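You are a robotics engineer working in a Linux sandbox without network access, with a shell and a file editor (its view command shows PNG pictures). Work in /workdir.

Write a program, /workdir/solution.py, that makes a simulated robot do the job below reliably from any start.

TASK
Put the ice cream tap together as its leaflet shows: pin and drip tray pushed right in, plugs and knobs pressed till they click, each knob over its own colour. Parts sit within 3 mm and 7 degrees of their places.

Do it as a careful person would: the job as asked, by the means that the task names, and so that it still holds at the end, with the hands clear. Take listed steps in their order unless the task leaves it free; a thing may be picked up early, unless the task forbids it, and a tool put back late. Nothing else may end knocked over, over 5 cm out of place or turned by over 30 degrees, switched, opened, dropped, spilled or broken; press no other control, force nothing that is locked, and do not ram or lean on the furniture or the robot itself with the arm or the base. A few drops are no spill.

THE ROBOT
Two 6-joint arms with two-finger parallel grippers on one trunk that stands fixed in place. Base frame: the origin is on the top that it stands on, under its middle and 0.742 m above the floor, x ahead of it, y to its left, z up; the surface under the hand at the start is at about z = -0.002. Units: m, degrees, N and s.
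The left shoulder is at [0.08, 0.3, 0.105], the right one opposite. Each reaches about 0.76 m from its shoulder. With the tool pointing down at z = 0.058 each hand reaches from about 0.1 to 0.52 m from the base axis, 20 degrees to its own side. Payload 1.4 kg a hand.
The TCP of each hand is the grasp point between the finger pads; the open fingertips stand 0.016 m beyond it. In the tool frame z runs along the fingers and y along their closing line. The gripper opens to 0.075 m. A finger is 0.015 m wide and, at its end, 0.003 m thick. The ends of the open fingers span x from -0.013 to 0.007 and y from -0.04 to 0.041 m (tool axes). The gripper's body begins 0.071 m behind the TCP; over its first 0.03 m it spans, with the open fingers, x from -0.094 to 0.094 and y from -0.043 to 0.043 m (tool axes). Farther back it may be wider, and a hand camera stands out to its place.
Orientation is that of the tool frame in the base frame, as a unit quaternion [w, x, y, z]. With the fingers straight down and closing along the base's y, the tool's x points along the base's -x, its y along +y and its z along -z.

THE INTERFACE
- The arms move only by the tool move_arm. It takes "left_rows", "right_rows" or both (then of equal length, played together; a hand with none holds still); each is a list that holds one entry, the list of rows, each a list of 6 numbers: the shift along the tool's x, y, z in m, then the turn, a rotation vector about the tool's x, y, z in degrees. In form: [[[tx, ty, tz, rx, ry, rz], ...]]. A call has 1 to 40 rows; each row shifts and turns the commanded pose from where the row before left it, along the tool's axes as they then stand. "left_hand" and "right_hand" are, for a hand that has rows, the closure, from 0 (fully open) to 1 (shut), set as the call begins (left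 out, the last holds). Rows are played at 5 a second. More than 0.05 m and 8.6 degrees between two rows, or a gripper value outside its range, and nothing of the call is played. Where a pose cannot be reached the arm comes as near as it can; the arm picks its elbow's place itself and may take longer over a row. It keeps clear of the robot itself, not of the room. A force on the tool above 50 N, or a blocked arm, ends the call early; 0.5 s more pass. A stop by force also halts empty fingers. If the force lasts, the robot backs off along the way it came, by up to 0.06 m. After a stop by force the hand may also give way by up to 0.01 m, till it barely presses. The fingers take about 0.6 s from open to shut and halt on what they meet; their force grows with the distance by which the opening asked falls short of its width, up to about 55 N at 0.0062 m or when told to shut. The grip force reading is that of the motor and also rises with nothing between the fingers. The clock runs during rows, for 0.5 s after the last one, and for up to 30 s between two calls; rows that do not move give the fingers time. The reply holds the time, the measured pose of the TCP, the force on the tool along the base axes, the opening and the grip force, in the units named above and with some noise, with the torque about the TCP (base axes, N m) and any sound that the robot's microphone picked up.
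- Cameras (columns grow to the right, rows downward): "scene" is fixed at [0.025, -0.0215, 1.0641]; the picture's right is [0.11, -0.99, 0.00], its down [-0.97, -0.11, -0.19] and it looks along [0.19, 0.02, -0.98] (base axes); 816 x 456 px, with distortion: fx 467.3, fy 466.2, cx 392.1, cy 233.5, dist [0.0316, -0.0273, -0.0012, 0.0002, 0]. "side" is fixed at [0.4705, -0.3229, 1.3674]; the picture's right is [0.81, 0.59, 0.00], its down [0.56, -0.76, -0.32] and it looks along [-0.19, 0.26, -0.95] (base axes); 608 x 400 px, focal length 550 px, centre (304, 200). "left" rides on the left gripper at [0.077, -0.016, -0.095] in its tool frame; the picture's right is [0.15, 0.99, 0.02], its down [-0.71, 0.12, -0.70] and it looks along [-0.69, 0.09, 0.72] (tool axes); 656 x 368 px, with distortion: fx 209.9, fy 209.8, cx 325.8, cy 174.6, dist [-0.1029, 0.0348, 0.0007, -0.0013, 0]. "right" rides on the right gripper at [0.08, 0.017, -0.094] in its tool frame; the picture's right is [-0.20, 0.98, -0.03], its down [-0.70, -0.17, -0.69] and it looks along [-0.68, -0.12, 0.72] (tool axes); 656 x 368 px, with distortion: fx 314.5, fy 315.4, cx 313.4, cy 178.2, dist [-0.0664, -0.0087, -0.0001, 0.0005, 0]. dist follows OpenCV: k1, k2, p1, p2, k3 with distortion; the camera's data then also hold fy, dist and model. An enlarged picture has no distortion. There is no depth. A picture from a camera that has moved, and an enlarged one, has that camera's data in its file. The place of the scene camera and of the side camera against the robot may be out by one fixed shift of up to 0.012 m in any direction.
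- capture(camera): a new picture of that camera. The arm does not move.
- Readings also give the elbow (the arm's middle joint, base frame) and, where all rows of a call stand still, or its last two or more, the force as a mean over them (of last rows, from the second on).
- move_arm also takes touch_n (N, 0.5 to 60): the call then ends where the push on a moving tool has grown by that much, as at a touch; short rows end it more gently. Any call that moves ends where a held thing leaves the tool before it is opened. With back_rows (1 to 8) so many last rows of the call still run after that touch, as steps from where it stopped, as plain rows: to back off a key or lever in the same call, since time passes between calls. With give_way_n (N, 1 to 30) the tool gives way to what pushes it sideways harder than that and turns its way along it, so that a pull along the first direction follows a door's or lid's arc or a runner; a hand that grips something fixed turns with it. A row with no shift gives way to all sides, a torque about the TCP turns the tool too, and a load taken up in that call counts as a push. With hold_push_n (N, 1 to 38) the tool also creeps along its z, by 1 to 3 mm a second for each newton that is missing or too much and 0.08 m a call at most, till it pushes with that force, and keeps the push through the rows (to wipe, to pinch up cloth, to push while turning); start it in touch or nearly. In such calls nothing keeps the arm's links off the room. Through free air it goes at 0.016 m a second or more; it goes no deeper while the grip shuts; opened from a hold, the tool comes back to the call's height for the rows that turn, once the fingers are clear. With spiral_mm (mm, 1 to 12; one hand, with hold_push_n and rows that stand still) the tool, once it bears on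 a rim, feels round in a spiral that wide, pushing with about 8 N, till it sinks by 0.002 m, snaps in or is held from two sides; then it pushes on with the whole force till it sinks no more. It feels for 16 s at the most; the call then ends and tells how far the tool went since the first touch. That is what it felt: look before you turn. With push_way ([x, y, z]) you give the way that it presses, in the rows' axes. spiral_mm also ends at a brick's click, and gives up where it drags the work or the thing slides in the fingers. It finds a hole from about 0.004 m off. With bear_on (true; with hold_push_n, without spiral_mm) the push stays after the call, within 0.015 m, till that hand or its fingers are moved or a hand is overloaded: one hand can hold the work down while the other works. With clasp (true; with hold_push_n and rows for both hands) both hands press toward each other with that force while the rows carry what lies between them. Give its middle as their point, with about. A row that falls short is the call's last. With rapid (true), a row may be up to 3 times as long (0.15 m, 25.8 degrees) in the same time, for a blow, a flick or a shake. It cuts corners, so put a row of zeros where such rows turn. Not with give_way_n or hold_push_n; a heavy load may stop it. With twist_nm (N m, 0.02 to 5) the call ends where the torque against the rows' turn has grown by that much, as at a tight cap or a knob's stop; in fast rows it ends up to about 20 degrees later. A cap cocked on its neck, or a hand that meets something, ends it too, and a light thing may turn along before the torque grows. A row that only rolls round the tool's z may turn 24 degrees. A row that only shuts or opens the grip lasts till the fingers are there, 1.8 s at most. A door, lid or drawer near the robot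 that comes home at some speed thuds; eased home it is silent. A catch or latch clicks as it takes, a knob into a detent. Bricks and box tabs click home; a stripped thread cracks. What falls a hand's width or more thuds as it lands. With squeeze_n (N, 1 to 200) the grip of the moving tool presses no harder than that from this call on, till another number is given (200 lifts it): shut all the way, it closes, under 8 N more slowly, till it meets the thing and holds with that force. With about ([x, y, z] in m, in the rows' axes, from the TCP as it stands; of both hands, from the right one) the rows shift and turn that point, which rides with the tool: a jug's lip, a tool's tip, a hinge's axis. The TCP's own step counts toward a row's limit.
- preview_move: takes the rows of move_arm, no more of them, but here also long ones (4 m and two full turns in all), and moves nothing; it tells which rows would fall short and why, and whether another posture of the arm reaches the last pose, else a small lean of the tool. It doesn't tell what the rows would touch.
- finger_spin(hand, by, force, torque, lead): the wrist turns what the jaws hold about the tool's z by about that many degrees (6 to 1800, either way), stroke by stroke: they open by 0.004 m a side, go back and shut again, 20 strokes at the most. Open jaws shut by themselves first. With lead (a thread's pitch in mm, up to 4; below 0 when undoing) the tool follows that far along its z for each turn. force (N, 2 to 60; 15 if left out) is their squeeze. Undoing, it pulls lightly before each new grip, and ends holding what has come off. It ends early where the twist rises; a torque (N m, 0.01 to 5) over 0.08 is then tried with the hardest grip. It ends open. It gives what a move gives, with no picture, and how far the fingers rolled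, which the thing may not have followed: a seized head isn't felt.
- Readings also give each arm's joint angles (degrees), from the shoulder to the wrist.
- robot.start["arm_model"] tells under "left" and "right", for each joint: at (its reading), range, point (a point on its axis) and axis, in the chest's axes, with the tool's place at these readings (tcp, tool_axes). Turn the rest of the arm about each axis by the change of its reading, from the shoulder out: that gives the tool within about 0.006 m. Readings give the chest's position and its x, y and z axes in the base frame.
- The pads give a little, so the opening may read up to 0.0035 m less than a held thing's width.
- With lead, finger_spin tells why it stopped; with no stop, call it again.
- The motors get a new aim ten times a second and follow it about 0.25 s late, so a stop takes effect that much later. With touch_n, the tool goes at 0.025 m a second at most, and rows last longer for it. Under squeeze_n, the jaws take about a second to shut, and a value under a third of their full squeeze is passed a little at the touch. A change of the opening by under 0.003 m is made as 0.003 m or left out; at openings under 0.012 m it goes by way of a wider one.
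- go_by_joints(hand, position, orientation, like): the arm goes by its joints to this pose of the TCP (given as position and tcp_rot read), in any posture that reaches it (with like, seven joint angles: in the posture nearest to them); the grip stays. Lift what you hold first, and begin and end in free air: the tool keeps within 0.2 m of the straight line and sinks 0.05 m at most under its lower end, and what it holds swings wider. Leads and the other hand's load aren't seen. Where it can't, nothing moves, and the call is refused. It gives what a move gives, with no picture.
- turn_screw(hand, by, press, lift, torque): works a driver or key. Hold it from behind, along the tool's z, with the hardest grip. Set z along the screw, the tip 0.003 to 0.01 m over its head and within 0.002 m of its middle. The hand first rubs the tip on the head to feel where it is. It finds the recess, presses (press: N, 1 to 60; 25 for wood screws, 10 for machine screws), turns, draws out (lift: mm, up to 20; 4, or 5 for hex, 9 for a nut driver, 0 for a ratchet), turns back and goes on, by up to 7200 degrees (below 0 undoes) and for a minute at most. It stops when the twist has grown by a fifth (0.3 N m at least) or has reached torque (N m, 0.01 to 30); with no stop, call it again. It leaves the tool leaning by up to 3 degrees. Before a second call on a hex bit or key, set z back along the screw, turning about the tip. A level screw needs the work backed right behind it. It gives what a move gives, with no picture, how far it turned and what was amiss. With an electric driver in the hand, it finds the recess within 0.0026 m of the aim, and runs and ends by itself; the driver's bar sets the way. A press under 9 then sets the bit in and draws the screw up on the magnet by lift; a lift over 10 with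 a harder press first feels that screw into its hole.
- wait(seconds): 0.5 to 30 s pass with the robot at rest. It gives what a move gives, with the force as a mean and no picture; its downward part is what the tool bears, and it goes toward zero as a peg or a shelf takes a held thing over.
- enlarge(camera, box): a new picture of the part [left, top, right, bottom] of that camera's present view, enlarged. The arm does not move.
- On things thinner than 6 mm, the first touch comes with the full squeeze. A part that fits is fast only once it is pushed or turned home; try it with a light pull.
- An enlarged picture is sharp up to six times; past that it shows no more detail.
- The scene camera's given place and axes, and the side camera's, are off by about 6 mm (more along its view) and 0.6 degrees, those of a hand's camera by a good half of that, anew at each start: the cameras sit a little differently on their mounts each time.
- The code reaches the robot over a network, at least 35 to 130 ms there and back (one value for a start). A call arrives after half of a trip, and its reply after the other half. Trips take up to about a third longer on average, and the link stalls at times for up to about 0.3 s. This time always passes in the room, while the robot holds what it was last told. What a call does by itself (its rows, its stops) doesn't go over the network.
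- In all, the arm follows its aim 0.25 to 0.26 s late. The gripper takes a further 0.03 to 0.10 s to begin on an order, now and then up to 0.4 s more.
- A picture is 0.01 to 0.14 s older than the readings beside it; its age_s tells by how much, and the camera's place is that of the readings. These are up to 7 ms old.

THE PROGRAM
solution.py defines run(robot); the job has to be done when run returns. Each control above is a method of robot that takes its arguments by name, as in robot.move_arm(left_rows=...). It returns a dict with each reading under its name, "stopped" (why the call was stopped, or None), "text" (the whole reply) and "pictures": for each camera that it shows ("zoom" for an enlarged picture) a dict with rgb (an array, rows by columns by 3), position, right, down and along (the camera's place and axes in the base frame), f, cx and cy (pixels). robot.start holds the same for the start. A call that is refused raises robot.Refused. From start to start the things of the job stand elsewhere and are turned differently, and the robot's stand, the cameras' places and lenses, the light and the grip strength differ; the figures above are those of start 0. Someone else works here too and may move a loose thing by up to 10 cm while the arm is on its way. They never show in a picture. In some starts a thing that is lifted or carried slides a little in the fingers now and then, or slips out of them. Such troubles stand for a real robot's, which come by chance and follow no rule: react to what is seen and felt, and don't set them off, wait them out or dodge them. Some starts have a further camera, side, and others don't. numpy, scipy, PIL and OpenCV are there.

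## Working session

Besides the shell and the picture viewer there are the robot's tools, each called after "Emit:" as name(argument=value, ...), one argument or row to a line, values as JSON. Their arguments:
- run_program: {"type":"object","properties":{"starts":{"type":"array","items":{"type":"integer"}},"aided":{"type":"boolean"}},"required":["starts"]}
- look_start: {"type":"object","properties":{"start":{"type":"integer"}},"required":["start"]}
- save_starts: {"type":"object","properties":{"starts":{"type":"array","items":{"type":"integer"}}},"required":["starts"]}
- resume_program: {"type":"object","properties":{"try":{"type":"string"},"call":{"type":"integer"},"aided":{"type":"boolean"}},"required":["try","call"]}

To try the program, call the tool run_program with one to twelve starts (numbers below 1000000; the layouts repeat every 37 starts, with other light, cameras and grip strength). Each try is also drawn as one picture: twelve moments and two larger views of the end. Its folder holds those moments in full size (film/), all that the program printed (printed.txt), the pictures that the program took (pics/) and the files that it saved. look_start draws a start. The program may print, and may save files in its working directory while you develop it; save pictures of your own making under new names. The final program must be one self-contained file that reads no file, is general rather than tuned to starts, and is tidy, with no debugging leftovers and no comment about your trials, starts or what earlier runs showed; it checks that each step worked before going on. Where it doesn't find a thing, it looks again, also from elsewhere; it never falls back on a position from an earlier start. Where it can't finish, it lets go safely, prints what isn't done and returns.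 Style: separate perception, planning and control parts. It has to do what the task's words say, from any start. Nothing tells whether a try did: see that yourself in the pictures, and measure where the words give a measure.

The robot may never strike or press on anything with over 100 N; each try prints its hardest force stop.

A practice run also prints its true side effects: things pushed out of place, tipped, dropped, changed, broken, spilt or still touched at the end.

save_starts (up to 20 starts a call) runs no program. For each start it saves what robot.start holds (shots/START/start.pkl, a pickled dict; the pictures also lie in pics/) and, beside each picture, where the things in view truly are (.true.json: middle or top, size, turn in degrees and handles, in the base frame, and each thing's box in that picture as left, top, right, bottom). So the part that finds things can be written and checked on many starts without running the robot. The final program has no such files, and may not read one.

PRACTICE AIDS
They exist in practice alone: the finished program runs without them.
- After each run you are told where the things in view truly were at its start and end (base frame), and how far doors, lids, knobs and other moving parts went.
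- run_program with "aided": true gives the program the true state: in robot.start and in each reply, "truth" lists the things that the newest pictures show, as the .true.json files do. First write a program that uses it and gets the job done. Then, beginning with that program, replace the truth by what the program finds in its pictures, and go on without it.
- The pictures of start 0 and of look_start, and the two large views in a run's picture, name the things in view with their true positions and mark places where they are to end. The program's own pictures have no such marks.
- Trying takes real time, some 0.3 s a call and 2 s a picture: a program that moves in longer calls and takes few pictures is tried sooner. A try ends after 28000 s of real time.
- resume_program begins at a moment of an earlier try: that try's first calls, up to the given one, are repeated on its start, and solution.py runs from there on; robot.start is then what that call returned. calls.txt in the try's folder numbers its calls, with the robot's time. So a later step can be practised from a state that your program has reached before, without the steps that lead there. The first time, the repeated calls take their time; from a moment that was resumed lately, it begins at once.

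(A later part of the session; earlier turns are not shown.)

View /workdir/tmp/m1.png

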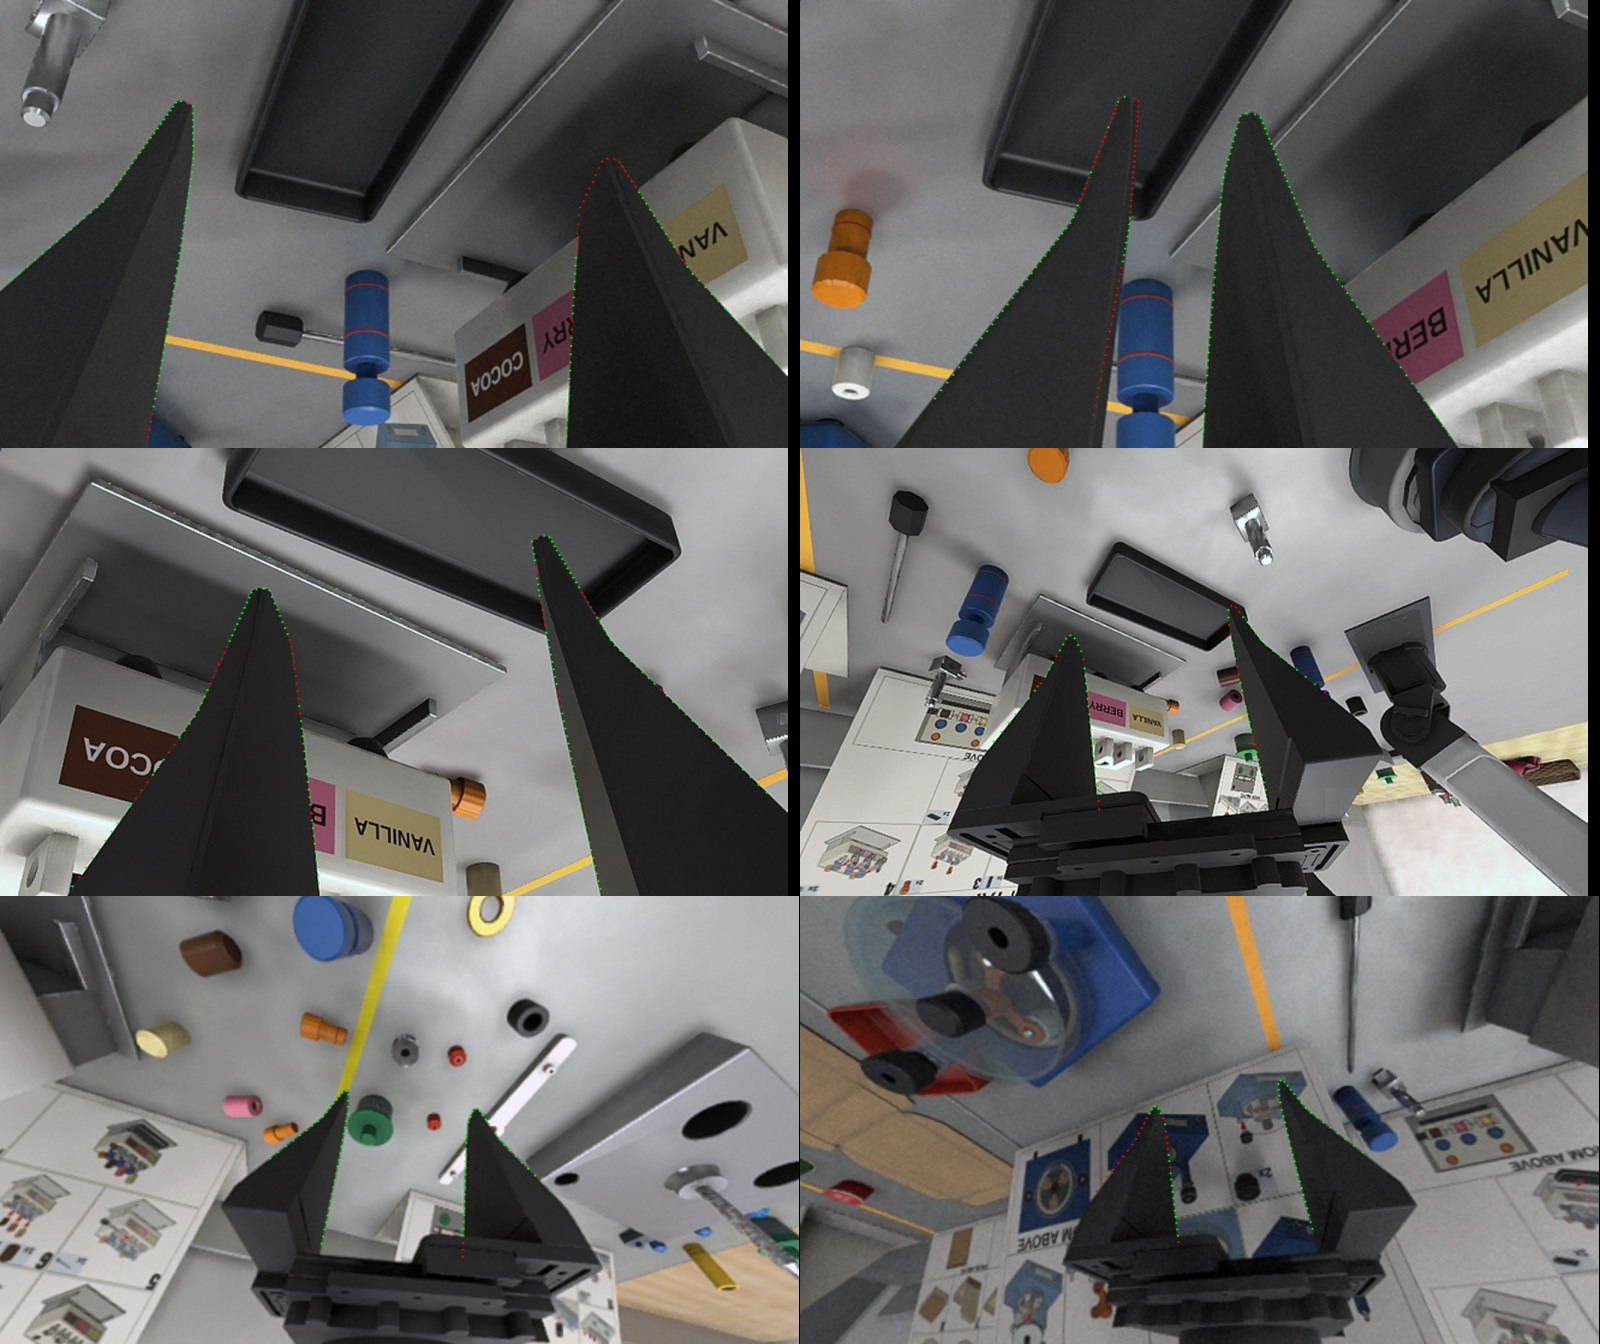

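```bash
cd /workdir && ls -la . src dev tmp runs && cat src/a_geometry.py
```

```text
.:
total 40
drwxr-xr-x  9 agent agent 4096 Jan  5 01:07 .
drwxr-xr-x 22 root  root  4096 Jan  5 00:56 ..
drwxr-xr-x  3 agent agent 4096 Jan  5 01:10 dev
drwxr-xr-x  2 agent agent 4096 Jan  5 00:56 pics
drwxr-xr-x  6 agent agent 4096 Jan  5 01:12 runs
drwxr-xr-x 22 agent agent 4096 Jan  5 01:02 shots
-rw-r--r--  1 agent agent 2714 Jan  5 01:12 solution.py
drwxr-xr-x  3 agent agent 4096 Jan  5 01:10 src
drwxr-xr-x  3 agent agent 4096 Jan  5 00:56 start0
drwxr-xr-x  2 agent agent 4096 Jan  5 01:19 tmp

dev:
total 28
drwxr-xr-x 3 agent agent 4096 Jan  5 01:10 .
drwxr-xr-x 9 agent agent 4096 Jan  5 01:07 ..
drwxr-xr-x 2 agent agent 4096 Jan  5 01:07 __pycache__
-rw-r--r-- 1 agent agent 2420 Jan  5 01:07 basic.py
-rw-r--r-- 1 agent agent  809 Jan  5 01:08 mont.py
-rw-r--r-- 1 agent agent 3918 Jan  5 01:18 shapefit.py
-rw-r--r-- 1 agent agent 1373 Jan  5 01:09 tri.py

runs:
total 24
drwxr-xr-x 6 agent agent 4096 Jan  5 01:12 .
drwxr-xr-x 9 agent agent 4096 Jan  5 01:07 ..
drwxr-xr-x 4 agent agent 4096 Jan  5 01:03 002_start0
drwxr-xr-x 4 agent agent 4096 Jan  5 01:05 003_start0
drwxr-xr-x 4 agent agent 4096 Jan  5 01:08 004_start0
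drwxr-xr-x 4 agent agent 4096 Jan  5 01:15 005_start0

src:
total 48
drwxr-xr-x 3 agent agent  4096 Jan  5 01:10 .
drwxr-xr-x 9 agent agent  4096 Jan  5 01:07 ..
drwxr-xr-x 2 agent agent  4096 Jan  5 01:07 __pycache__
-rw-r--r-- 1 agent agent  6809 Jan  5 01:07 a_geometry.py
-rw-r--r-- 1 agent agent  8708 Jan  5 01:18 b_shapes.py
-rw-r--r-- 1 agent agent 14998 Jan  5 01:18 d_fit.py

tmp:
total 14780
drwxr-xr-x 2 agent agent    4096 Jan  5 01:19 .
drwxr-xr-x 9 agent agent    4096 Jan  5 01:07 ..
-rw-r--r-- 1 agent agent    1102 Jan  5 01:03 a.py
-rw-r--r-- 1 agent agent    1262 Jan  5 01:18 col.py
-rw-r--r-- 1 agent agent   14973 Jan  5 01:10 fb.pkl
-rw-r--r-- 1 agent agent    2931 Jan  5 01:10 fb.py
-rw-r--r-- 1 agent agent    2736 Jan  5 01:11 fc.py
-rw-r--r-- 1 agent agent    1785 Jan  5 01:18 ff.py
-rw-r--r-- 1 agent agent    4137 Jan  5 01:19 fp.py
-rw-r--r-- 1 agent agent    1092 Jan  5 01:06 k.py
-rw-r--r-- 1 agent agent     762 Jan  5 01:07 k2.py
-rw-r--r-- 1 agent agent     902 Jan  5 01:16 lp.py
-rw-r--r-- 1 agent agent 1742898 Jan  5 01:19 m.png
-rw-r--r-- 1 agent agent 2717576 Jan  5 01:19 m1.png
-rw-r--r-- 1 agent agent 2162852 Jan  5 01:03 ov0.png
-rw-r--r-- 1 agent agent 2041705 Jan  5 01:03 ov1.png
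-rw-r--r-- 1 agent agent 2076947 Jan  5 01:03 ov2.png
-rw-r--r-- 1 agent agent 2177850 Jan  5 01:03 ov3.png
-rw-r--r-- 1 agent agent 2129100 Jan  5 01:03 ov4.png
-rw-r--r-- 1 agent agent    1341 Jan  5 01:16 rect.py
import itertools
import math

import cv2
import numpy as np
from scipy import ndimage
from scipy.spatial.transform import Rotation

# ======================================================================================
# Geometry and kinematics
# ======================================================================================

MM = 1e-3
DEG = math.pi / 180
EX, EY, EZ = np.eye(3)
HANDS = ('left', 'right')


def unit(v):
    v = np.asarray(v, float)
    return v / (np.linalg.norm(v, axis=-1, keepdims=True) + 1e-12)


def norm(v):
    return float(np.linalg.norm(v))


def wrap(angle):
    return (angle + math.pi) % (2 * math.pi) - math.pi


def angle_between(a, b):
    return math.atan2(norm(np.cross(a, b)), float(np.dot(a, b)))


def rot(vector):
    """The rotation matrix of a rotation vector."""
    return cv2.Rodrigues(np.asarray(vector, float).reshape(3, 1))[0]


def rotvec(matrix):
    return Rotation.from_matrix(matrix).as_rotvec()


def rot_about(axis, angles):
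    """Rotation matrices about the coordinate axis 0, 1 or 2, for an array of angles."""
    angles = np.asarray(angles, float)
    i, j = (axis + 1) % 3, (axis + 2) % 3
    out = np.zeros(angles.shape + (3, 3))
    out[..., axis, axis] = 1
    out[..., i, i] = out[..., j, j] = np.cos(angles)
    out[..., j, i] = np.sin(angles)
    out[..., i, j] = -out[..., j, i]
    return out


def rot_between(a, b):
    """The smallest rotation that takes direction a to direction b."""
    return rot(unit(np.cross(a, b)) * angle_between(a, b))


def pose(rotation=None, position=(0, 0, 0)):
    rotation = np.eye(3) if rotation is None else np.asarray(rotation, float)
    position = np.asarray(position, float)
    out = np.zeros(np.broadcast_shapes(rotation.shape[:-2], position.shape[:-1]) + (4, 4))
    out[..., :3, :3] = rotation
    out[..., :3, 3] = position
    out[..., 3, 3] = 1
    return out


def shift(vector):
    return pose(None, vector)


def inverse(frame):
    turned = np.swapaxes(frame[..., :3, :3], -1, -2)
    return pose(turned, -(turned @ frame[..., :3, 3:])[..., 0])


def apply(frame, points):
    return np.asarray(points, float) @ frame[:3, :3].T + frame[:3, 3]


def small_motion(twist):
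    """The pose of a shift (first three numbers) and a turn (last three)."""
    return pose(rot(twist[3:6]), twist[:3])


def twist_between(a, b):
    """The shift and turn from pose a to pose b, along the axes of a."""
    step = inverse(a) @ b
    return np.concatenate([step[:3, 3], rotvec(step[:3, :3])])


def blend(a, b, share):
    return a @ small_motion(twist_between(a, b) * share)


def turned_about(frame, rotation, point):
    return pose(rotation, point - rotation @ point) @ frame


def heading(direction):
    return math.atan2(direction[1], direction[0])


def level(angle):
    return np.array([math.cos(angle), math.sin(angle), 0.0])


def tool_axes(facing, lean):
    """Tool axes with a level closing line. The hand camera looks along `facing`; the fingers
    lean that way from straight down by `lean`."""
    return rot_about(2, facing) @ rot_about(1, math.pi - np.asarray(lean, float))


class Kinematics:
    """One arm in closed form. Zero angles: upper arm up, forearm and fingers ahead."""

    def __init__(self, model, chest):
        used = [0, 1, 3, 4, 5, 6]
        zero = np.array([0, 0, 90, 0, 90, 0.0])
        points = np.array(model['point'], float)[used] + chest
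        axes = unit(np.array(model['axis'], float)[used])
        tcp = np.array(model['tcp'], float) + chest
        for j, change in enumerate((zero - np.array(model['at'])[used]) * DEG):
            turn = rot(axes[j] * change)
            points[j + 1:] = (points[j + 1:] - points[j]) @ turn.T + points[j]
            axes[j + 1:] = axes[j + 1:] @ turn.T
            tcp = turn @ (tcp - points[j]) + points[j]
        signs = np.sign(axes[range(6), [2, 1, 1, 1, 2, 0]])
        ends = (np.array(model['range'], float)[used] - zero[:, None]) * signs[:, None] * DEG
        self.low, self.high = ends.min(1), ends.max(1)
        self.base = np.array([points[0, 0], points[0, 1], points[1, 2]])
        self.shoulder = points[1, 0] - points[0, 0]
        self.upper = points[2, 2] - points[1, 2]
        self.fore = (points[3] - points[2]) * [1, 0, 1]
        self.wrist = points[4, 0] - points[3, 0]
        self.grip = np.array([points[5, 2] - tcp[2], 0, tcp[0] - points[4, 0]])

    def chain(self, q):
        """Tool poses, and a point on each joint's axis with that axis, for joint angles (..., 6)."""
        q = np.asarray(q, float)
        r1 = rot_about(2, q[..., 0])
        r2 = r1 @ rot_about(1, q[..., 1])
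        r3 = r2 @ rot_about(1, q[..., 2])
        r4 = r3 @ rot_about(1, q[..., 3])
        r5 = r4 @ rot_about(2, q[..., 4])
        tool = r5 @ rot_about(0, q[..., 5]) @ rot_about(1, math.pi / 2)
        p2 = self.base + r1[..., 0] * self.shoulder
        p3 = p2 + r2[..., 2] * self.upper
        p4 = p3 + r3 @ self.fore
        p5 = p4 + r4[..., 0] * self.wrist
        points = np.stack([np.broadcast_to(self.base, p2.shape), p2, p3, p4, p5, p5], -2)
        axes = np.stack([r1[..., 2], r1[..., 1], r1[..., 1], r1[..., 1], r4[..., 2], r5[..., 0]], -2)
        return pose(tool, p5 + tool @ self.grip), points, axes

    def forward(self, q):
        return self.chain(q)[0]

    def jacobian(self, q):
        tool, points, axes = self.chain(q)
        return np.vstack([np.cross(axes, tool[:3, 3] - points).T, axes.T])

    def solve(self, tools):
        """Joint angles for tool poses (..., 4, 4), and the angle left to the nearest limit
        (below zero where the pose is out of reach)."""
        axes = tools[..., :3, :3]
        centre = tools[..., :3, 3] - axes @ self.grip - self.base
        q1 = np.arctan2(centre[..., 1], centre[..., 0])
        local = rot_about(2, -q1) @ axes
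        q5 = np.arcsin(np.clip(local[..., 1, 2], -1, 1))
        pitch = np.arctan2(-local[..., 2, 2], local[..., 0, 2])
        rest = rot_about(2, -q5) @ rot_about(1, -pitch) @ local
        q6 = np.arctan2(rest[..., 2, 1], rest[..., 1, 1])
        out = np.hypot(centre[..., 0], centre[..., 1]) - self.shoulder - self.wrist * np.cos(pitch)
        up = centre[..., 2] + self.wrist * np.sin(pitch)
        fore, span = norm(self.fore), np.hypot(out, up) + 1e-9
        cosine = (span ** 2 - self.upper ** 2 - fore ** 2) / (2 * self.upper * fore)
        bend = np.arccos(np.clip(cosine, -1, 1))
        q2 = np.arctan2(out, up) - np.arctan2(fore * np.sin(bend), self.upper + fore * np.cos(bend))
        q3 = bend - math.atan2(self.fore[0], self.fore[2])
        q = np.stack([q1, q2, q3, wrap(pitch - q2 - q3), q5, q6], -1)
        room = np.minimum(q - self.low, self.high - q).min(-1)
        return q, np.minimum(room, 0.5 * (bend - 22 * DEG) - 3 * np.maximum(cosine - 1, 0))
```

```bash
cd /workdir && cat src/b_shapes.py && cat src/d_fit.py
```

```text
from a_geometry import *

# ======================================================================================
# Shapes. They are drawn in millimetres. `edges` gives points on the edges that an eye may
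# see, the edges' directions, the way out of the shape there, and a code for each point.
# ======================================================================================

HIDDEN, OUTLINE, CREASE = 0, 1, 2


def spaced(start, end, step):
    count = max(1, round(abs(end - start) / step))
    return start + (end - start) * (np.arange(count) + 0.5) / count


def ring(angles):
    return np.stack([np.cos(angles), np.sin(angles), 0 * angles], -1)


def join_edges(pieces):
    rows = [[np.broadcast_to(v, p[0].shape) for v in p[:3]] + [np.broadcast_to(p[3], len(p[0]))]
            for p in pieces]
    return [np.concatenate(column) for column in zip(*rows)]


class Shape:
    colour = None

    def entry(self, eye, rays):
        """How far along each ray the shape begins."""
        return np.full(len(rays), np.inf)


class Convex(Shape):
    """What lies behind a set of planes."""

    def __init__(self, normals, offsets, colour):
        self.normals, self.offsets, self.colour = np.array(normals, float), np.array(offsets, float), colour

    def entry(self, eye, rays):
        slope = rays @ self.normals.T
        slope = np.where(np.abs(slope) < 1e-9, 1e-9, slope)
        reach = (self.offsets - self.normals @ eye) / slope
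        first = np.where(slope < 0, reach, -np.inf).max(1)
        last = np.where(slope > 0, reach, np.inf).min(1)
        return np.where((first < last) & (last > 0), first, np.inf)


class Box(Convex):
    def __init__(self, low, high, colour, rounding=0.0, creases=True):
        self.low, self.high = np.array(low, float), np.array(high, float)
        self.rounding, self.creases = rounding, creases
        inset = 0.3 * rounding + 0.05
        super().__init__(np.vstack([-np.eye(3), np.eye(3)]), np.r_[-self.low, self.high] - inset, colour)

    def edges(self, eye, step):
        pieces, axes = [], np.eye(3)
        low, high = self.low + self.rounding, self.high - self.rounding
        for k, side_a, side_b in itertools.product(range(3), (-1, 1), (-1, 1)):
            a, b = side_a * axes[(k + 1) % 3], side_b * axes[(k + 2) % 3]
            core = np.where(a + b > 0, high, low) * (1 - axes[k])
            to_a, to_b = (eye - core) @ a - self.rounding, (eye - core) @ b - self.rounding
            if to_a * to_b < 0:
                out, code = unit(a * abs(to_b) + b * abs(to_a)), OUTLINE
            else:
                out, code = unit(a + b), CREASE if to_a > 0 and self.creases else HIDDEN
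            along = spaced(low[k], high[k], step)[:, None] * axes[k]
            pieces.append((core + self.rounding * out + along, axes[k], out, code))
        return join_edges(pieces)


class Prism(Convex):
    """The body between two polygons whose corners match and whose sides are parallel."""

    def __init__(self, first, second, colour, ends=(True, True)):
        self.corners, self.ends = np.array([first, second], float), ends
        a, b = self.corners
        normals = unit(np.vstack([np.cross(np.roll(a, -1, 0) - a, b - a)]
                                 + [np.cross(c[1] - c[0], c[2] - c[1]) for c in self.corners]))
        anchors = np.vstack([a, a[0], b[0]])
        normals *= np.sign(((anchors - self.corners.mean((0, 1))) * normals).sum(1))[:, None]
        super().__init__(normals, (anchors * normals).sum(1) - 0.05, colour)

    def edges(self, eye, step):
        (a, b), count = self.corners, self.corners.shape[1]
        facing = self.normals @ eye > self.offsets
        lines = [(a[i], b[i], (i - 1) % count, i) for i in range(count)]
        lines += [(c[i], c[(i + 1) % count], i, count + k)
                  for k, c in enumerate(self.corners) if self.ends[k] for i in range(count)]
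        return join_edges([(p + spaced(0, 1, step / norm(q - p))[:, None] * (q - p), unit(q - p),
                            unit(self.normals[i] + self.normals[j]), OUTLINE if facing[i] != facing[j] else HIDDEN)
                           for p, q, i, j in lines])


class Round(Shape):
    """A body of revolution about z, from its profile of (height, radius), bottom to top."""

    def __init__(self, profile, colour, creases=False):
        self.profile, self.colour, self.creases = np.array(profile, float), colour, creases

    def edges(self, eye, step):
        outline = np.vstack([[self.profile[0, 0], 0], self.profile, [self.profile[-1, 0], 0]])
        runs = unit(np.diff(outline, axis=0))
        pieces = []
        for i, (z, radius) in enumerate(self.profile):
            radial = ring(spaced(0, 2 * math.pi, step / max(radius, 1)))
            points = radial * radius + z * EZ
            below, above = (radial * run[0] - run[1] * EZ for run in runs[i:i + 2])
            seen = ((below * (eye - points)).sum(1) > 0) * 1 + ((above * (eye - points)).sum(1) > 0)
            convex = runs[i, 1] * runs[i + 1, 0] - runs[i, 0] * runs[i + 1, 1] > 0
            code = np.where(convex & (seen == 1), OUTLINE,
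                            np.where(convex & (seen == 2) & self.creases, CREASE, HIDDEN))
            pieces.append((points, np.cross(EZ, radial), unit(below + above), code))
        for (z0, r0), (z1, r1), run in zip(self.profile, self.profile[1:], runs[1:]):
            if z1 - z0 < 1.6:
                continue
            cosine = (r0 + run[1] / run[0] * (eye[2] - z0)) / (math.hypot(eye[0], eye[1]) + 1e-9)
            share = spaced(0, 1, step / (z1 - z0))[:, None]
            for side in (-1, 1):
                radial = level(heading(eye) + side * math.acos(np.clip(cosine, -1, 1)))
                points = radial * (r0 + share * (r1 - r0)) + EZ * (z0 + share * (z1 - z0))
                pieces.append((points, radial * run[1] + run[0] * EZ, radial * run[0] - run[1] * EZ,
                               OUTLINE if abs(cosine) < 1 else HIDDEN))
        return join_edges(pieces)

    def entry(self, eye, rays):
        low, high = self.profile[:-1], self.profile[1:]
        solid = high[:, 0] - low[:, 0] > 0.3
        (z0, r0), (z1, r1) = (low[solid] + [0.05, -0.1]).T, (high[solid] - [0.05, 0.1]).T
        flare = (r1 - r0) / (z1 - z0)
        drop = np.where(np.abs(rays[:, 2:]) < 1e-9, 1e-9, rays[:, 2:])
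        at_eye = r0 + flare * (eye[2] - z0)
        a = (rays[:, :2] ** 2).sum(1, keepdims=True) - (flare * drop) ** 2 + 1e-12
        b = (rays[:, :2] @ eye[:2])[:, None] - at_eye * flare * drop
        c = eye[:2] @ eye[:2] - at_eye ** 2
        square = b * b - a * c
        found = []
        for side, cap in ((-1, z0), (1, z1)):
            wall = (-b + side * np.sqrt(np.maximum(square, 0))) / a
            height = eye[2] + wall * drop
            found.append(np.where((square > 0) & (height > z0) & (height < z1) & (wall > 0), wall, np.inf))
            end = (cap - eye[2]) / drop
            found.append(np.where((a * end ** 2 + 2 * b * end + c < 0) & (end > 0), end, np.inf))
        return np.min(found, axis=(0, 2))


class Mouth(Shape):
    """The rim of a hole, with or without a chamfer."""

    def __init__(self, centre, axis, radius, colour, chamfer=0.0, depth=0.0):
        self.centre, self.axis = np.array(centre, float), np.array(axis, float)
        self.radius, self.colour, self.chamfer, self.depth = radius, colour, chamfer, depth

    def edges(self, eye, step):
        across = np.roll(self.axis, 1)
        radial = ring(spaced(0, 2 * math.pi, 0.6 * step / self.radius)) @ [across, np.cross(self.axis, across), self.axis]
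        inner = self.centre + radial * self.radius - self.axis * self.depth
        lip = self.centre + radial * (self.radius + self.chamfer)
        open_view = ((self.axis * self.chamfer - radial * self.depth) * (eye - lip)).sum(1) >= 0
        code = OUTLINE if unit(eye - self.centre) @ self.axis > 0.25 else HIDDEN
        return join_edges([(np.where(open_view[:, None], inner, lip), np.cross(self.axis, radial), radial, code)])


class Patch(Shape):
    """A printed rectangle, from its middle and its two half sides."""

    def __init__(self, centre, half_a, half_b, colour):
        self.centre, self.halves, self.colour = np.array(centre, float), np.array([half_a, half_b], float), colour

    def edges(self, eye, step):
        code = OUTLINE if unit(eye - self.centre) @ unit(np.cross(*self.halves)) > 0.2 else HIDDEN
        return join_edges([(self.centre + side * out + spaced(-1, 1, step / norm(along))[:, None] * along,
                            unit(along), unit(side * out), code)
                           for along, out in (self.halves, self.halves[::-1]) for side in (-1, 1)])
from b_shapes import *

# ======================================================================================
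# Perception: pictures, colours, and fitting shapes to the edges in pictures
# ======================================================================================

# For each colour: its hue and the leeway of that (degrees), its least and greatest strength.
TINTS = {'blue': (236, 20, 0.35, 9), 'orange': (63, 10, 0.7, 9), 'berry': (5, 14, 0.32, 1.0),
         'vanilla': (76, 12, 0.2, 0.55), 'cocoa': (40, 14, 0.22, 0.72)}


def tint_of(rgb):
    """Two numbers for a colour that do not depend on its brightness: red to green, yellow to blue."""
    logs = np.log(np.maximum(rgb, 0) + 8.0)
    return np.stack([logs[..., 0] - logs[..., 1], (logs[..., 0] + logs[..., 1]) / 2 - logs[..., 2]], -1)


def ramp(value, start, end):
    return np.clip((value - start) / (end - start), 0, 1)


def likeness(rgb, colour):
    """From 0 to 1: how much these colours look like the named one."""
    hue, leeway, least, most = TINTS[colour]
    tint = tint_of(rgb)
    strength = np.linalg.norm(tint, axis=-1)
    off = np.abs(wrap(np.arctan2(tint[..., 1], tint[..., 0]) - hue * DEG)) / DEG
    return ramp(off, 1.8 * leeway, leeway) * ramp(strength, 0.45 * least, least) * ramp(strength, 1.25 * most, most)


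def sample(image, pixels):
    flat = np.asarray(pixels, np.float32).reshape(-1, 2)
    padded = np.resize(flat, (math.ceil(max(len(flat), 1) / 512), 512, 2))
    values = cv2.remap(image, padded, None, cv2.INTER_LINEAR, borderMode=cv2.BORDER_REPLICATE)
    return values.reshape((-1,) + image.shape[2:])[:len(flat)].reshape(np.shape(pixels)[:-1] + image.shape[2:])


class Node:
    """Something rigid whose pose is sought. The columns of `spread` are the twists, along its own
    axes, by which the pose may be off (one standard deviation each)."""

    def __init__(self, frame, spread=None, shapes=(), scale=1.0, scale_spread=0.0, parent=None, traced=True):
        self.start, self.start_scale = frame, scale
        self.shapes, self.parent, self.traced = shapes, parent, traced
        spread = np.zeros((6, 0)) if spread is None else np.asarray(spread, float)
        spread = np.diag(spread)[:, spread > 0] if spread.ndim == 1 else spread
        self.spread = np.vstack([spread, np.zeros(spread.shape[1])])
        if scale_spread:
            self.spread = np.column_stack([self.spread, np.eye(7)[6] * scale_spread])
        self.state = np.zeros(self.spread.shape[1])
        self.covariance = self.spread @ self.spread.T
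        self.support, self.points = 0.0, 0

    @property
    def local(self):
        return self.start @ small_motion(self.spread @ self.state)

    @property
    def frame(self):
        return self.local if self.parent is None else self.parent.frame @ self.local

    @property
    def scale(self):
        return self.start_scale * (1 + self.spread[6] @ self.state)

    def lineage(self):
        return [self] + (self.parent.lineage() if self.parent else [])

    def pull(self, points, gradients, own):
        """How readings with these gradients at these points change with the state."""
        frame = self.frame
        offsets, gradients = (points - frame[:3, 3]) @ frame[:3, :3], gradients @ frame[:3, :3]
        growth = (offsets * gradients).sum(1, keepdims=True) * own
        return np.hstack([gradients, np.cross(offsets, gradients), growth]) @ self.spread


class View:
    """A picture without distortion, with the colour cast taken out."""

    def __init__(self, picture, white, camera):
        self.rgb = np.asarray(picture['rgb'], np.float32) / np.asarray(white, np.float32)
        self.focal, self.centre = float(picture['f']), np.array([picture['cx'], picture['cy']]) - 0.5
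        self.size = np.array(self.rgb.shape[1::-1])
        self.camera = camera

    def project(self, points):
        local = apply(inverse(self.camera.frame), points)
        return local[..., :2] / np.maximum(local[..., 2:], 1e-3) * self.focal + self.centre

    def rays(self, pixels):
        flat = (np.asarray(pixels, float) - self.centre) / self.focal
        return unit(np.concatenate([flat, np.ones(flat.shape[:-1] + (1,))], -1)) @ self.camera.frame[:3, :3].T

    def on_level(self, pixels, height):
        eye, rays = self.camera.frame[:3, 3], self.rays(pixels)
        return eye + rays * (height - eye[2]) / np.minimum(rays[..., 2:], -1e-3)

    def shows(self, pixels, border=3):
        return ((pixels > border) & (pixels < self.size - 1 - border)).all(-1)


def first_hit(nodes, eye, rays):
    """The multiple of each ray at which it first meets a shape."""
    nearest = np.full(len(rays), np.inf)
    for node in nodes:
        back, size = inverse(node.frame), node.scale * MM
        own_eye, own_rays = apply(back, eye) / size, rays @ back[:3, :3].T / size
        for shape in node.shapes:
            nearest = np.minimum(nearest, shape.entry(own_eye, own_rays))
    return nearest


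class Trace:
    """The edges of one node as one view should show them, and the steps of colour found near them."""

    def __init__(self, view, node, nodes, reach, spacing=7):
        self.view, self.node = view, node
        frame, size, eye = node.frame, node.scale * MM, view.camera.frame[:3, 3]
        own_eye = apply(inverse(frame), eye) / size
        self.step = float(np.clip(spacing * norm(own_eye) / view.focal, 1.0, 4.0))
        self.own_eye = own_eye
        self.solid = np.array([isinstance(shape, (Round, Prism)) and shape.colour is not None for shape in node.shapes])
        found = [shape.edges(own_eye, self.step) for shape in node.shapes]
        owner = np.concatenate([np.full(len(edges[0]), i) for i, edges in enumerate(found)])
        points, along, out, code = (np.concatenate(column) for column in zip(*found))
        world = apply(frame, points * size)
        keep = np.flatnonzero((code != HIDDEN) & view.shows(view.project(world), 4))
        rays = world[keep] - eye
        sunk = np.array([6.0 if isinstance(shape, Mouth) else 1.0 for shape in node.shapes])[owner[keep]]
        keep = keep[first_hit(nodes, eye, rays) > 1 - sunk * MM / np.linalg.norm(rays, axis=1)]
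        self.index, self.points, self.owner, self.code = keep, points[keep], owner[keep], code[keep]
        world = world[keep]
        self.pixels = view.project(world)
        self.tangent = unit(view.project(world + 1e-4 * along[keep] @ frame[:3, :3].T) - self.pixels)
        normal = self.tangent[:, ::-1] * [1, -1]
        outward = view.project(world + 1e-4 * out[keep] @ frame[:3, :3].T) - self.pixels
        self.normal = normal * np.where((normal * outward).sum(1) < 0, -1, 1)[:, None]
        beside = first_hit([node], eye, view.rays(self.pixels + 2.5 * self.normal))
        self.code = np.where(np.isfinite(beside) & self.solid[self.owner], CREASE, self.code)
        self.per_metre = view.focal / np.maximum((world - eye) @ view.camera.frame[:3, 2], 0.02)
        self.fit = np.zeros(len(keep))
        if len(keep) and reach:
            self.search(int(np.clip(reach * np.median(self.per_metre), 4, 70)))

    def search(self, reach, kept=4):
        steps = np.arange(-reach - 4, reach + 5)
        line = self.pixels[:, None] + steps[:, None] * self.normal[:, None]
        colours = np.mean([sample(self.view.rgb, line + k * self.tangent[:, None]) for k in (-2, -1, 0, 1, 2)], 0)
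        shade = colours[:, 4:-4].mean(2) + 30
        slope = np.linalg.norm(colours[:, 2:] - colours[:, :-2], axis=2)[:, 2:-2]
        before, middle, after = slope[:, :-2], slope[:, 1:-1], slope[:, 2:]
        inside = (colours[:, :-8] + colours[:, 1:-7] + colours[:, 2:-6]) / 3
        outside = (colours[:, 8:] + colours[:, 7:-1] + colours[:, 6:-2]) / 3
        contrast = middle / shade
        merit = ((middle >= before) & (middle > after)) * ramp(contrast, 0.02, 0.05) * contrast / (contrast + 0.06)
        merit *= self.view.shows(line[:, 4:-4], 2)
        for i in np.unique(self.owner):
            rows = (self.owner == i) & (self.code == OUTLINE)
            merit[rows] *= self.plausible(self.node.shapes[i].colour, inside[rows], outside[rows])
        offset = steps[4:-4] + np.clip(0.5 * (after - before) / (2 * middle - before - after + 1e-6), -0.5, 0.5)
        best = np.argsort(-merit * np.exp(-0.5 * (offset / reach) ** 2), axis=1)[:, :kept]
        self.offsets, self.merits = np.take_along_axis(offset, best, 1), np.take_along_axis(merit, best, 1)

    @staticmethod
    def plausible(colour, inside, outside):
        if colour in TINTS:
            return ramp(likeness(inside, colour) - 0.8 * likeness(outside, colour), 0.1, 0.6)
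        if colour == 'black':
            return ramp((inside.mean(-1) + 5) / (outside.mean(-1) + 5), 0.9, 0.55)
        if colour == 'shade':
            return 1.0 * (inside.mean(-1) < outside.mean(-1))
        return 1.0

    def measure(self, width):
        """Points, gradients, misses in pixels and weights, with steps trusted within `width` (m)."""
        camera = self.view.camera.frame
        world = apply(self.node.frame, self.points * self.node.scale * MM)
        pixels = self.view.project(world)
        misses = self.offsets - ((pixels - self.pixels) * self.normal).sum(1, keepdims=True)
        width = np.maximum(width * self.per_metre, 0.8)
        trust = self.merits / (1 + (misses / width[:, None]) ** 2 / 2) ** 2
        best = trust.argmax(1)[:, None]
        miss, self.fit = np.take_along_axis(misses, best, 1)[:, 0], np.take_along_axis(trust, best, 1)[:, 0]
        depthwise = -((pixels - self.view.centre) * self.normal).sum(1) / self.view.focal
        gradients = np.column_stack([self.normal, depthwise]) @ camera[:3, :3].T * self.per_metre[:, None]
        return world, gradients, miss, self.fit * np.where(self.code == CREASE, 0.25, 1) / (2.5 * width) ** 2


def fit(views, nodes, reach, fine=0.25 * MM):
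    """Moves nodes and cameras, each within its spread, till the shapes' edges lie on edges in the
    pictures. `reach` is how far off they may be at first. Sets each node's support (0 to 1)."""
    free = []
    for node in list(nodes) + [view.camera for view in views]:
        free += [n for n in node.lineage() if len(n.state) and n not in free]
    ends = np.cumsum([0] + [len(n.state) for n in free])
    span = {node: slice(a, b) for node, a, b in zip(free, ends, ends[1:])}
    width, traces, normal = max(reach / 2, fine), [], np.eye(ends[-1])
    for _ in range(2 + max(0, round(math.log(width / fine, 2.5)))):
        traces = [Trace(view, node, nodes, 3 * width) for view in views for node in nodes if node.traced]
        traces = [trace for trace in traces if len(trace.points)]
        for share in (1.0, 1.0, 0.7, 0.5):
            normal, target = np.eye(ends[-1]), -np.concatenate([n.state for n in free] + [[]])
            for trace in traces:
                world, gradients, miss, weight = trace.measure(max(width * share, fine))
                rows = np.zeros((len(miss), ends[-1]))
                for sign, chain in ((1, trace.node.lineage()), (-1, trace.view.camera.lineage())):
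                    for node in chain:
                        if node in span:
                            rows[:, span[node]] += sign * node.pull(world, gradients, node is trace.node and sign > 0)
                normal += (rows.T * weight) @ rows
                target += (rows.T * weight) @ miss
            change = np.linalg.solve(normal, target)
            for node in free:
                node.state = node.state + change[span[node]]
        width = max(width / 2.5, fine)
    covariance = np.linalg.inv(normal)
    for node in free:
        node.covariance = node.spread @ covariance[span[node], span[node]] @ node.spread.T
    for node in nodes:
        fits = np.concatenate([t.fit[t.code == OUTLINE] for t in traces if t.node is node] + [[]])
        node.points, node.support = len(fits), float(fits.sum() / (len(fits) + 3))
    return traces


class Matcher:
    """Slides the edges of a node over a coarse copy of a picture, to find it from far off."""

    def __init__(self, view, point, radius, extent, grain):
        self.view, eye = view, view.camera.frame
        self.depth = max((point - eye[:3, 3]) @ eye[:3, 2], 0.03)
        self.step = max(grain * view.focal / self.depth, 0.7)
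        self.reach = int(radius * view.focal / self.depth / self.step) + 1
        self.half = self.reach + int(min(extent * view.focal / self.depth, view.size.max()) / self.step) + 2
        self.middle = view.project(point)
        grid = np.moveaxis(np.mgrid[-self.half:self.half + 1, -self.half:self.half + 1], 0, -1)[..., ::-1]
        pixels = self.middle + self.step * grid
        self.rgb = sample(cv2.GaussianBlur(view.rgb, (0, 0), 0.5 * self.step), pixels)
        self.inside, self.maps = view.shows(pixels, 1), {}

    def responses(self, colour):
        """For sixteen outward directions, how much each pixel looks like such an edge of this colour."""
        if colour not in self.maps:
            image = likeness(self.rgb, colour) if colour in TINTS else -np.log(self.rgb.mean(2) + 25)
            slope = -np.dstack([cv2.Sobel(image.astype(np.float32), -1, 1 - k, k) for k in (0, 1)]) / 8
            size = np.linalg.norm(slope, axis=2) + 1e-9
            signed = colour in TINTS or colour in ('black', 'shade')
            strength = self.inside * size ** 2 / (size ** 2 + (0.08 if signed else 0.025) ** 2)
            cosines = np.moveaxis(slope / size[..., None] @ ring(np.arange(16) * math.pi / 8)[:, :2].T, -1, 0)
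            maps = (np.maximum(cosines, 0) if signed else cosines) ** 8 * strength
            self.maps[colour] = [cv2.GaussianBlur(cv2.dilate(m.astype(np.float32), np.ones((2, 2))), (3, 3), 0.7)
                                 for m in maps]
        return self.maps[colour]

    def best(self, traced, nodes):
        """The best score (0 to 1) of the traced nodes, and the shift that gives it."""
        total, count = np.zeros((2 * self.reach + 1,) * 2, np.float32), 3.0
        for node in traced:
            trace = Trace(self.view, node, nodes, 0, spacing=2.5 * self.step)
            cells = np.round((trace.pixels - self.middle) / self.step + 0.5).astype(int) + self.half - self.reach
            bins = np.round(np.arctan2(trace.normal[:, 1], trace.normal[:, 0]) * 8 / math.pi).astype(int) % 16
            for (u, v), k, owner, code in zip(cells, bins, trace.owner, trace.code):
                if min(u, v) >= 0 and max(u, v) <= 2 * (self.half - self.reach):
                    colour, weight = (node.shapes[owner].colour, 1.0) if code == OUTLINE else (None, 0.5)
                    total += weight * self.responses(colour)[k][v:v + len(total), u:u + len(total)]
                    count += weight
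        v, u = np.unravel_index(total.argmax(), total.shape)
        move = np.array([u - self.reach, v - self.reach, 0]) * self.step * self.depth / self.view.focal
        return float(total[v, u] / count), self.view.camera.frame[:3, :3] @ move
```

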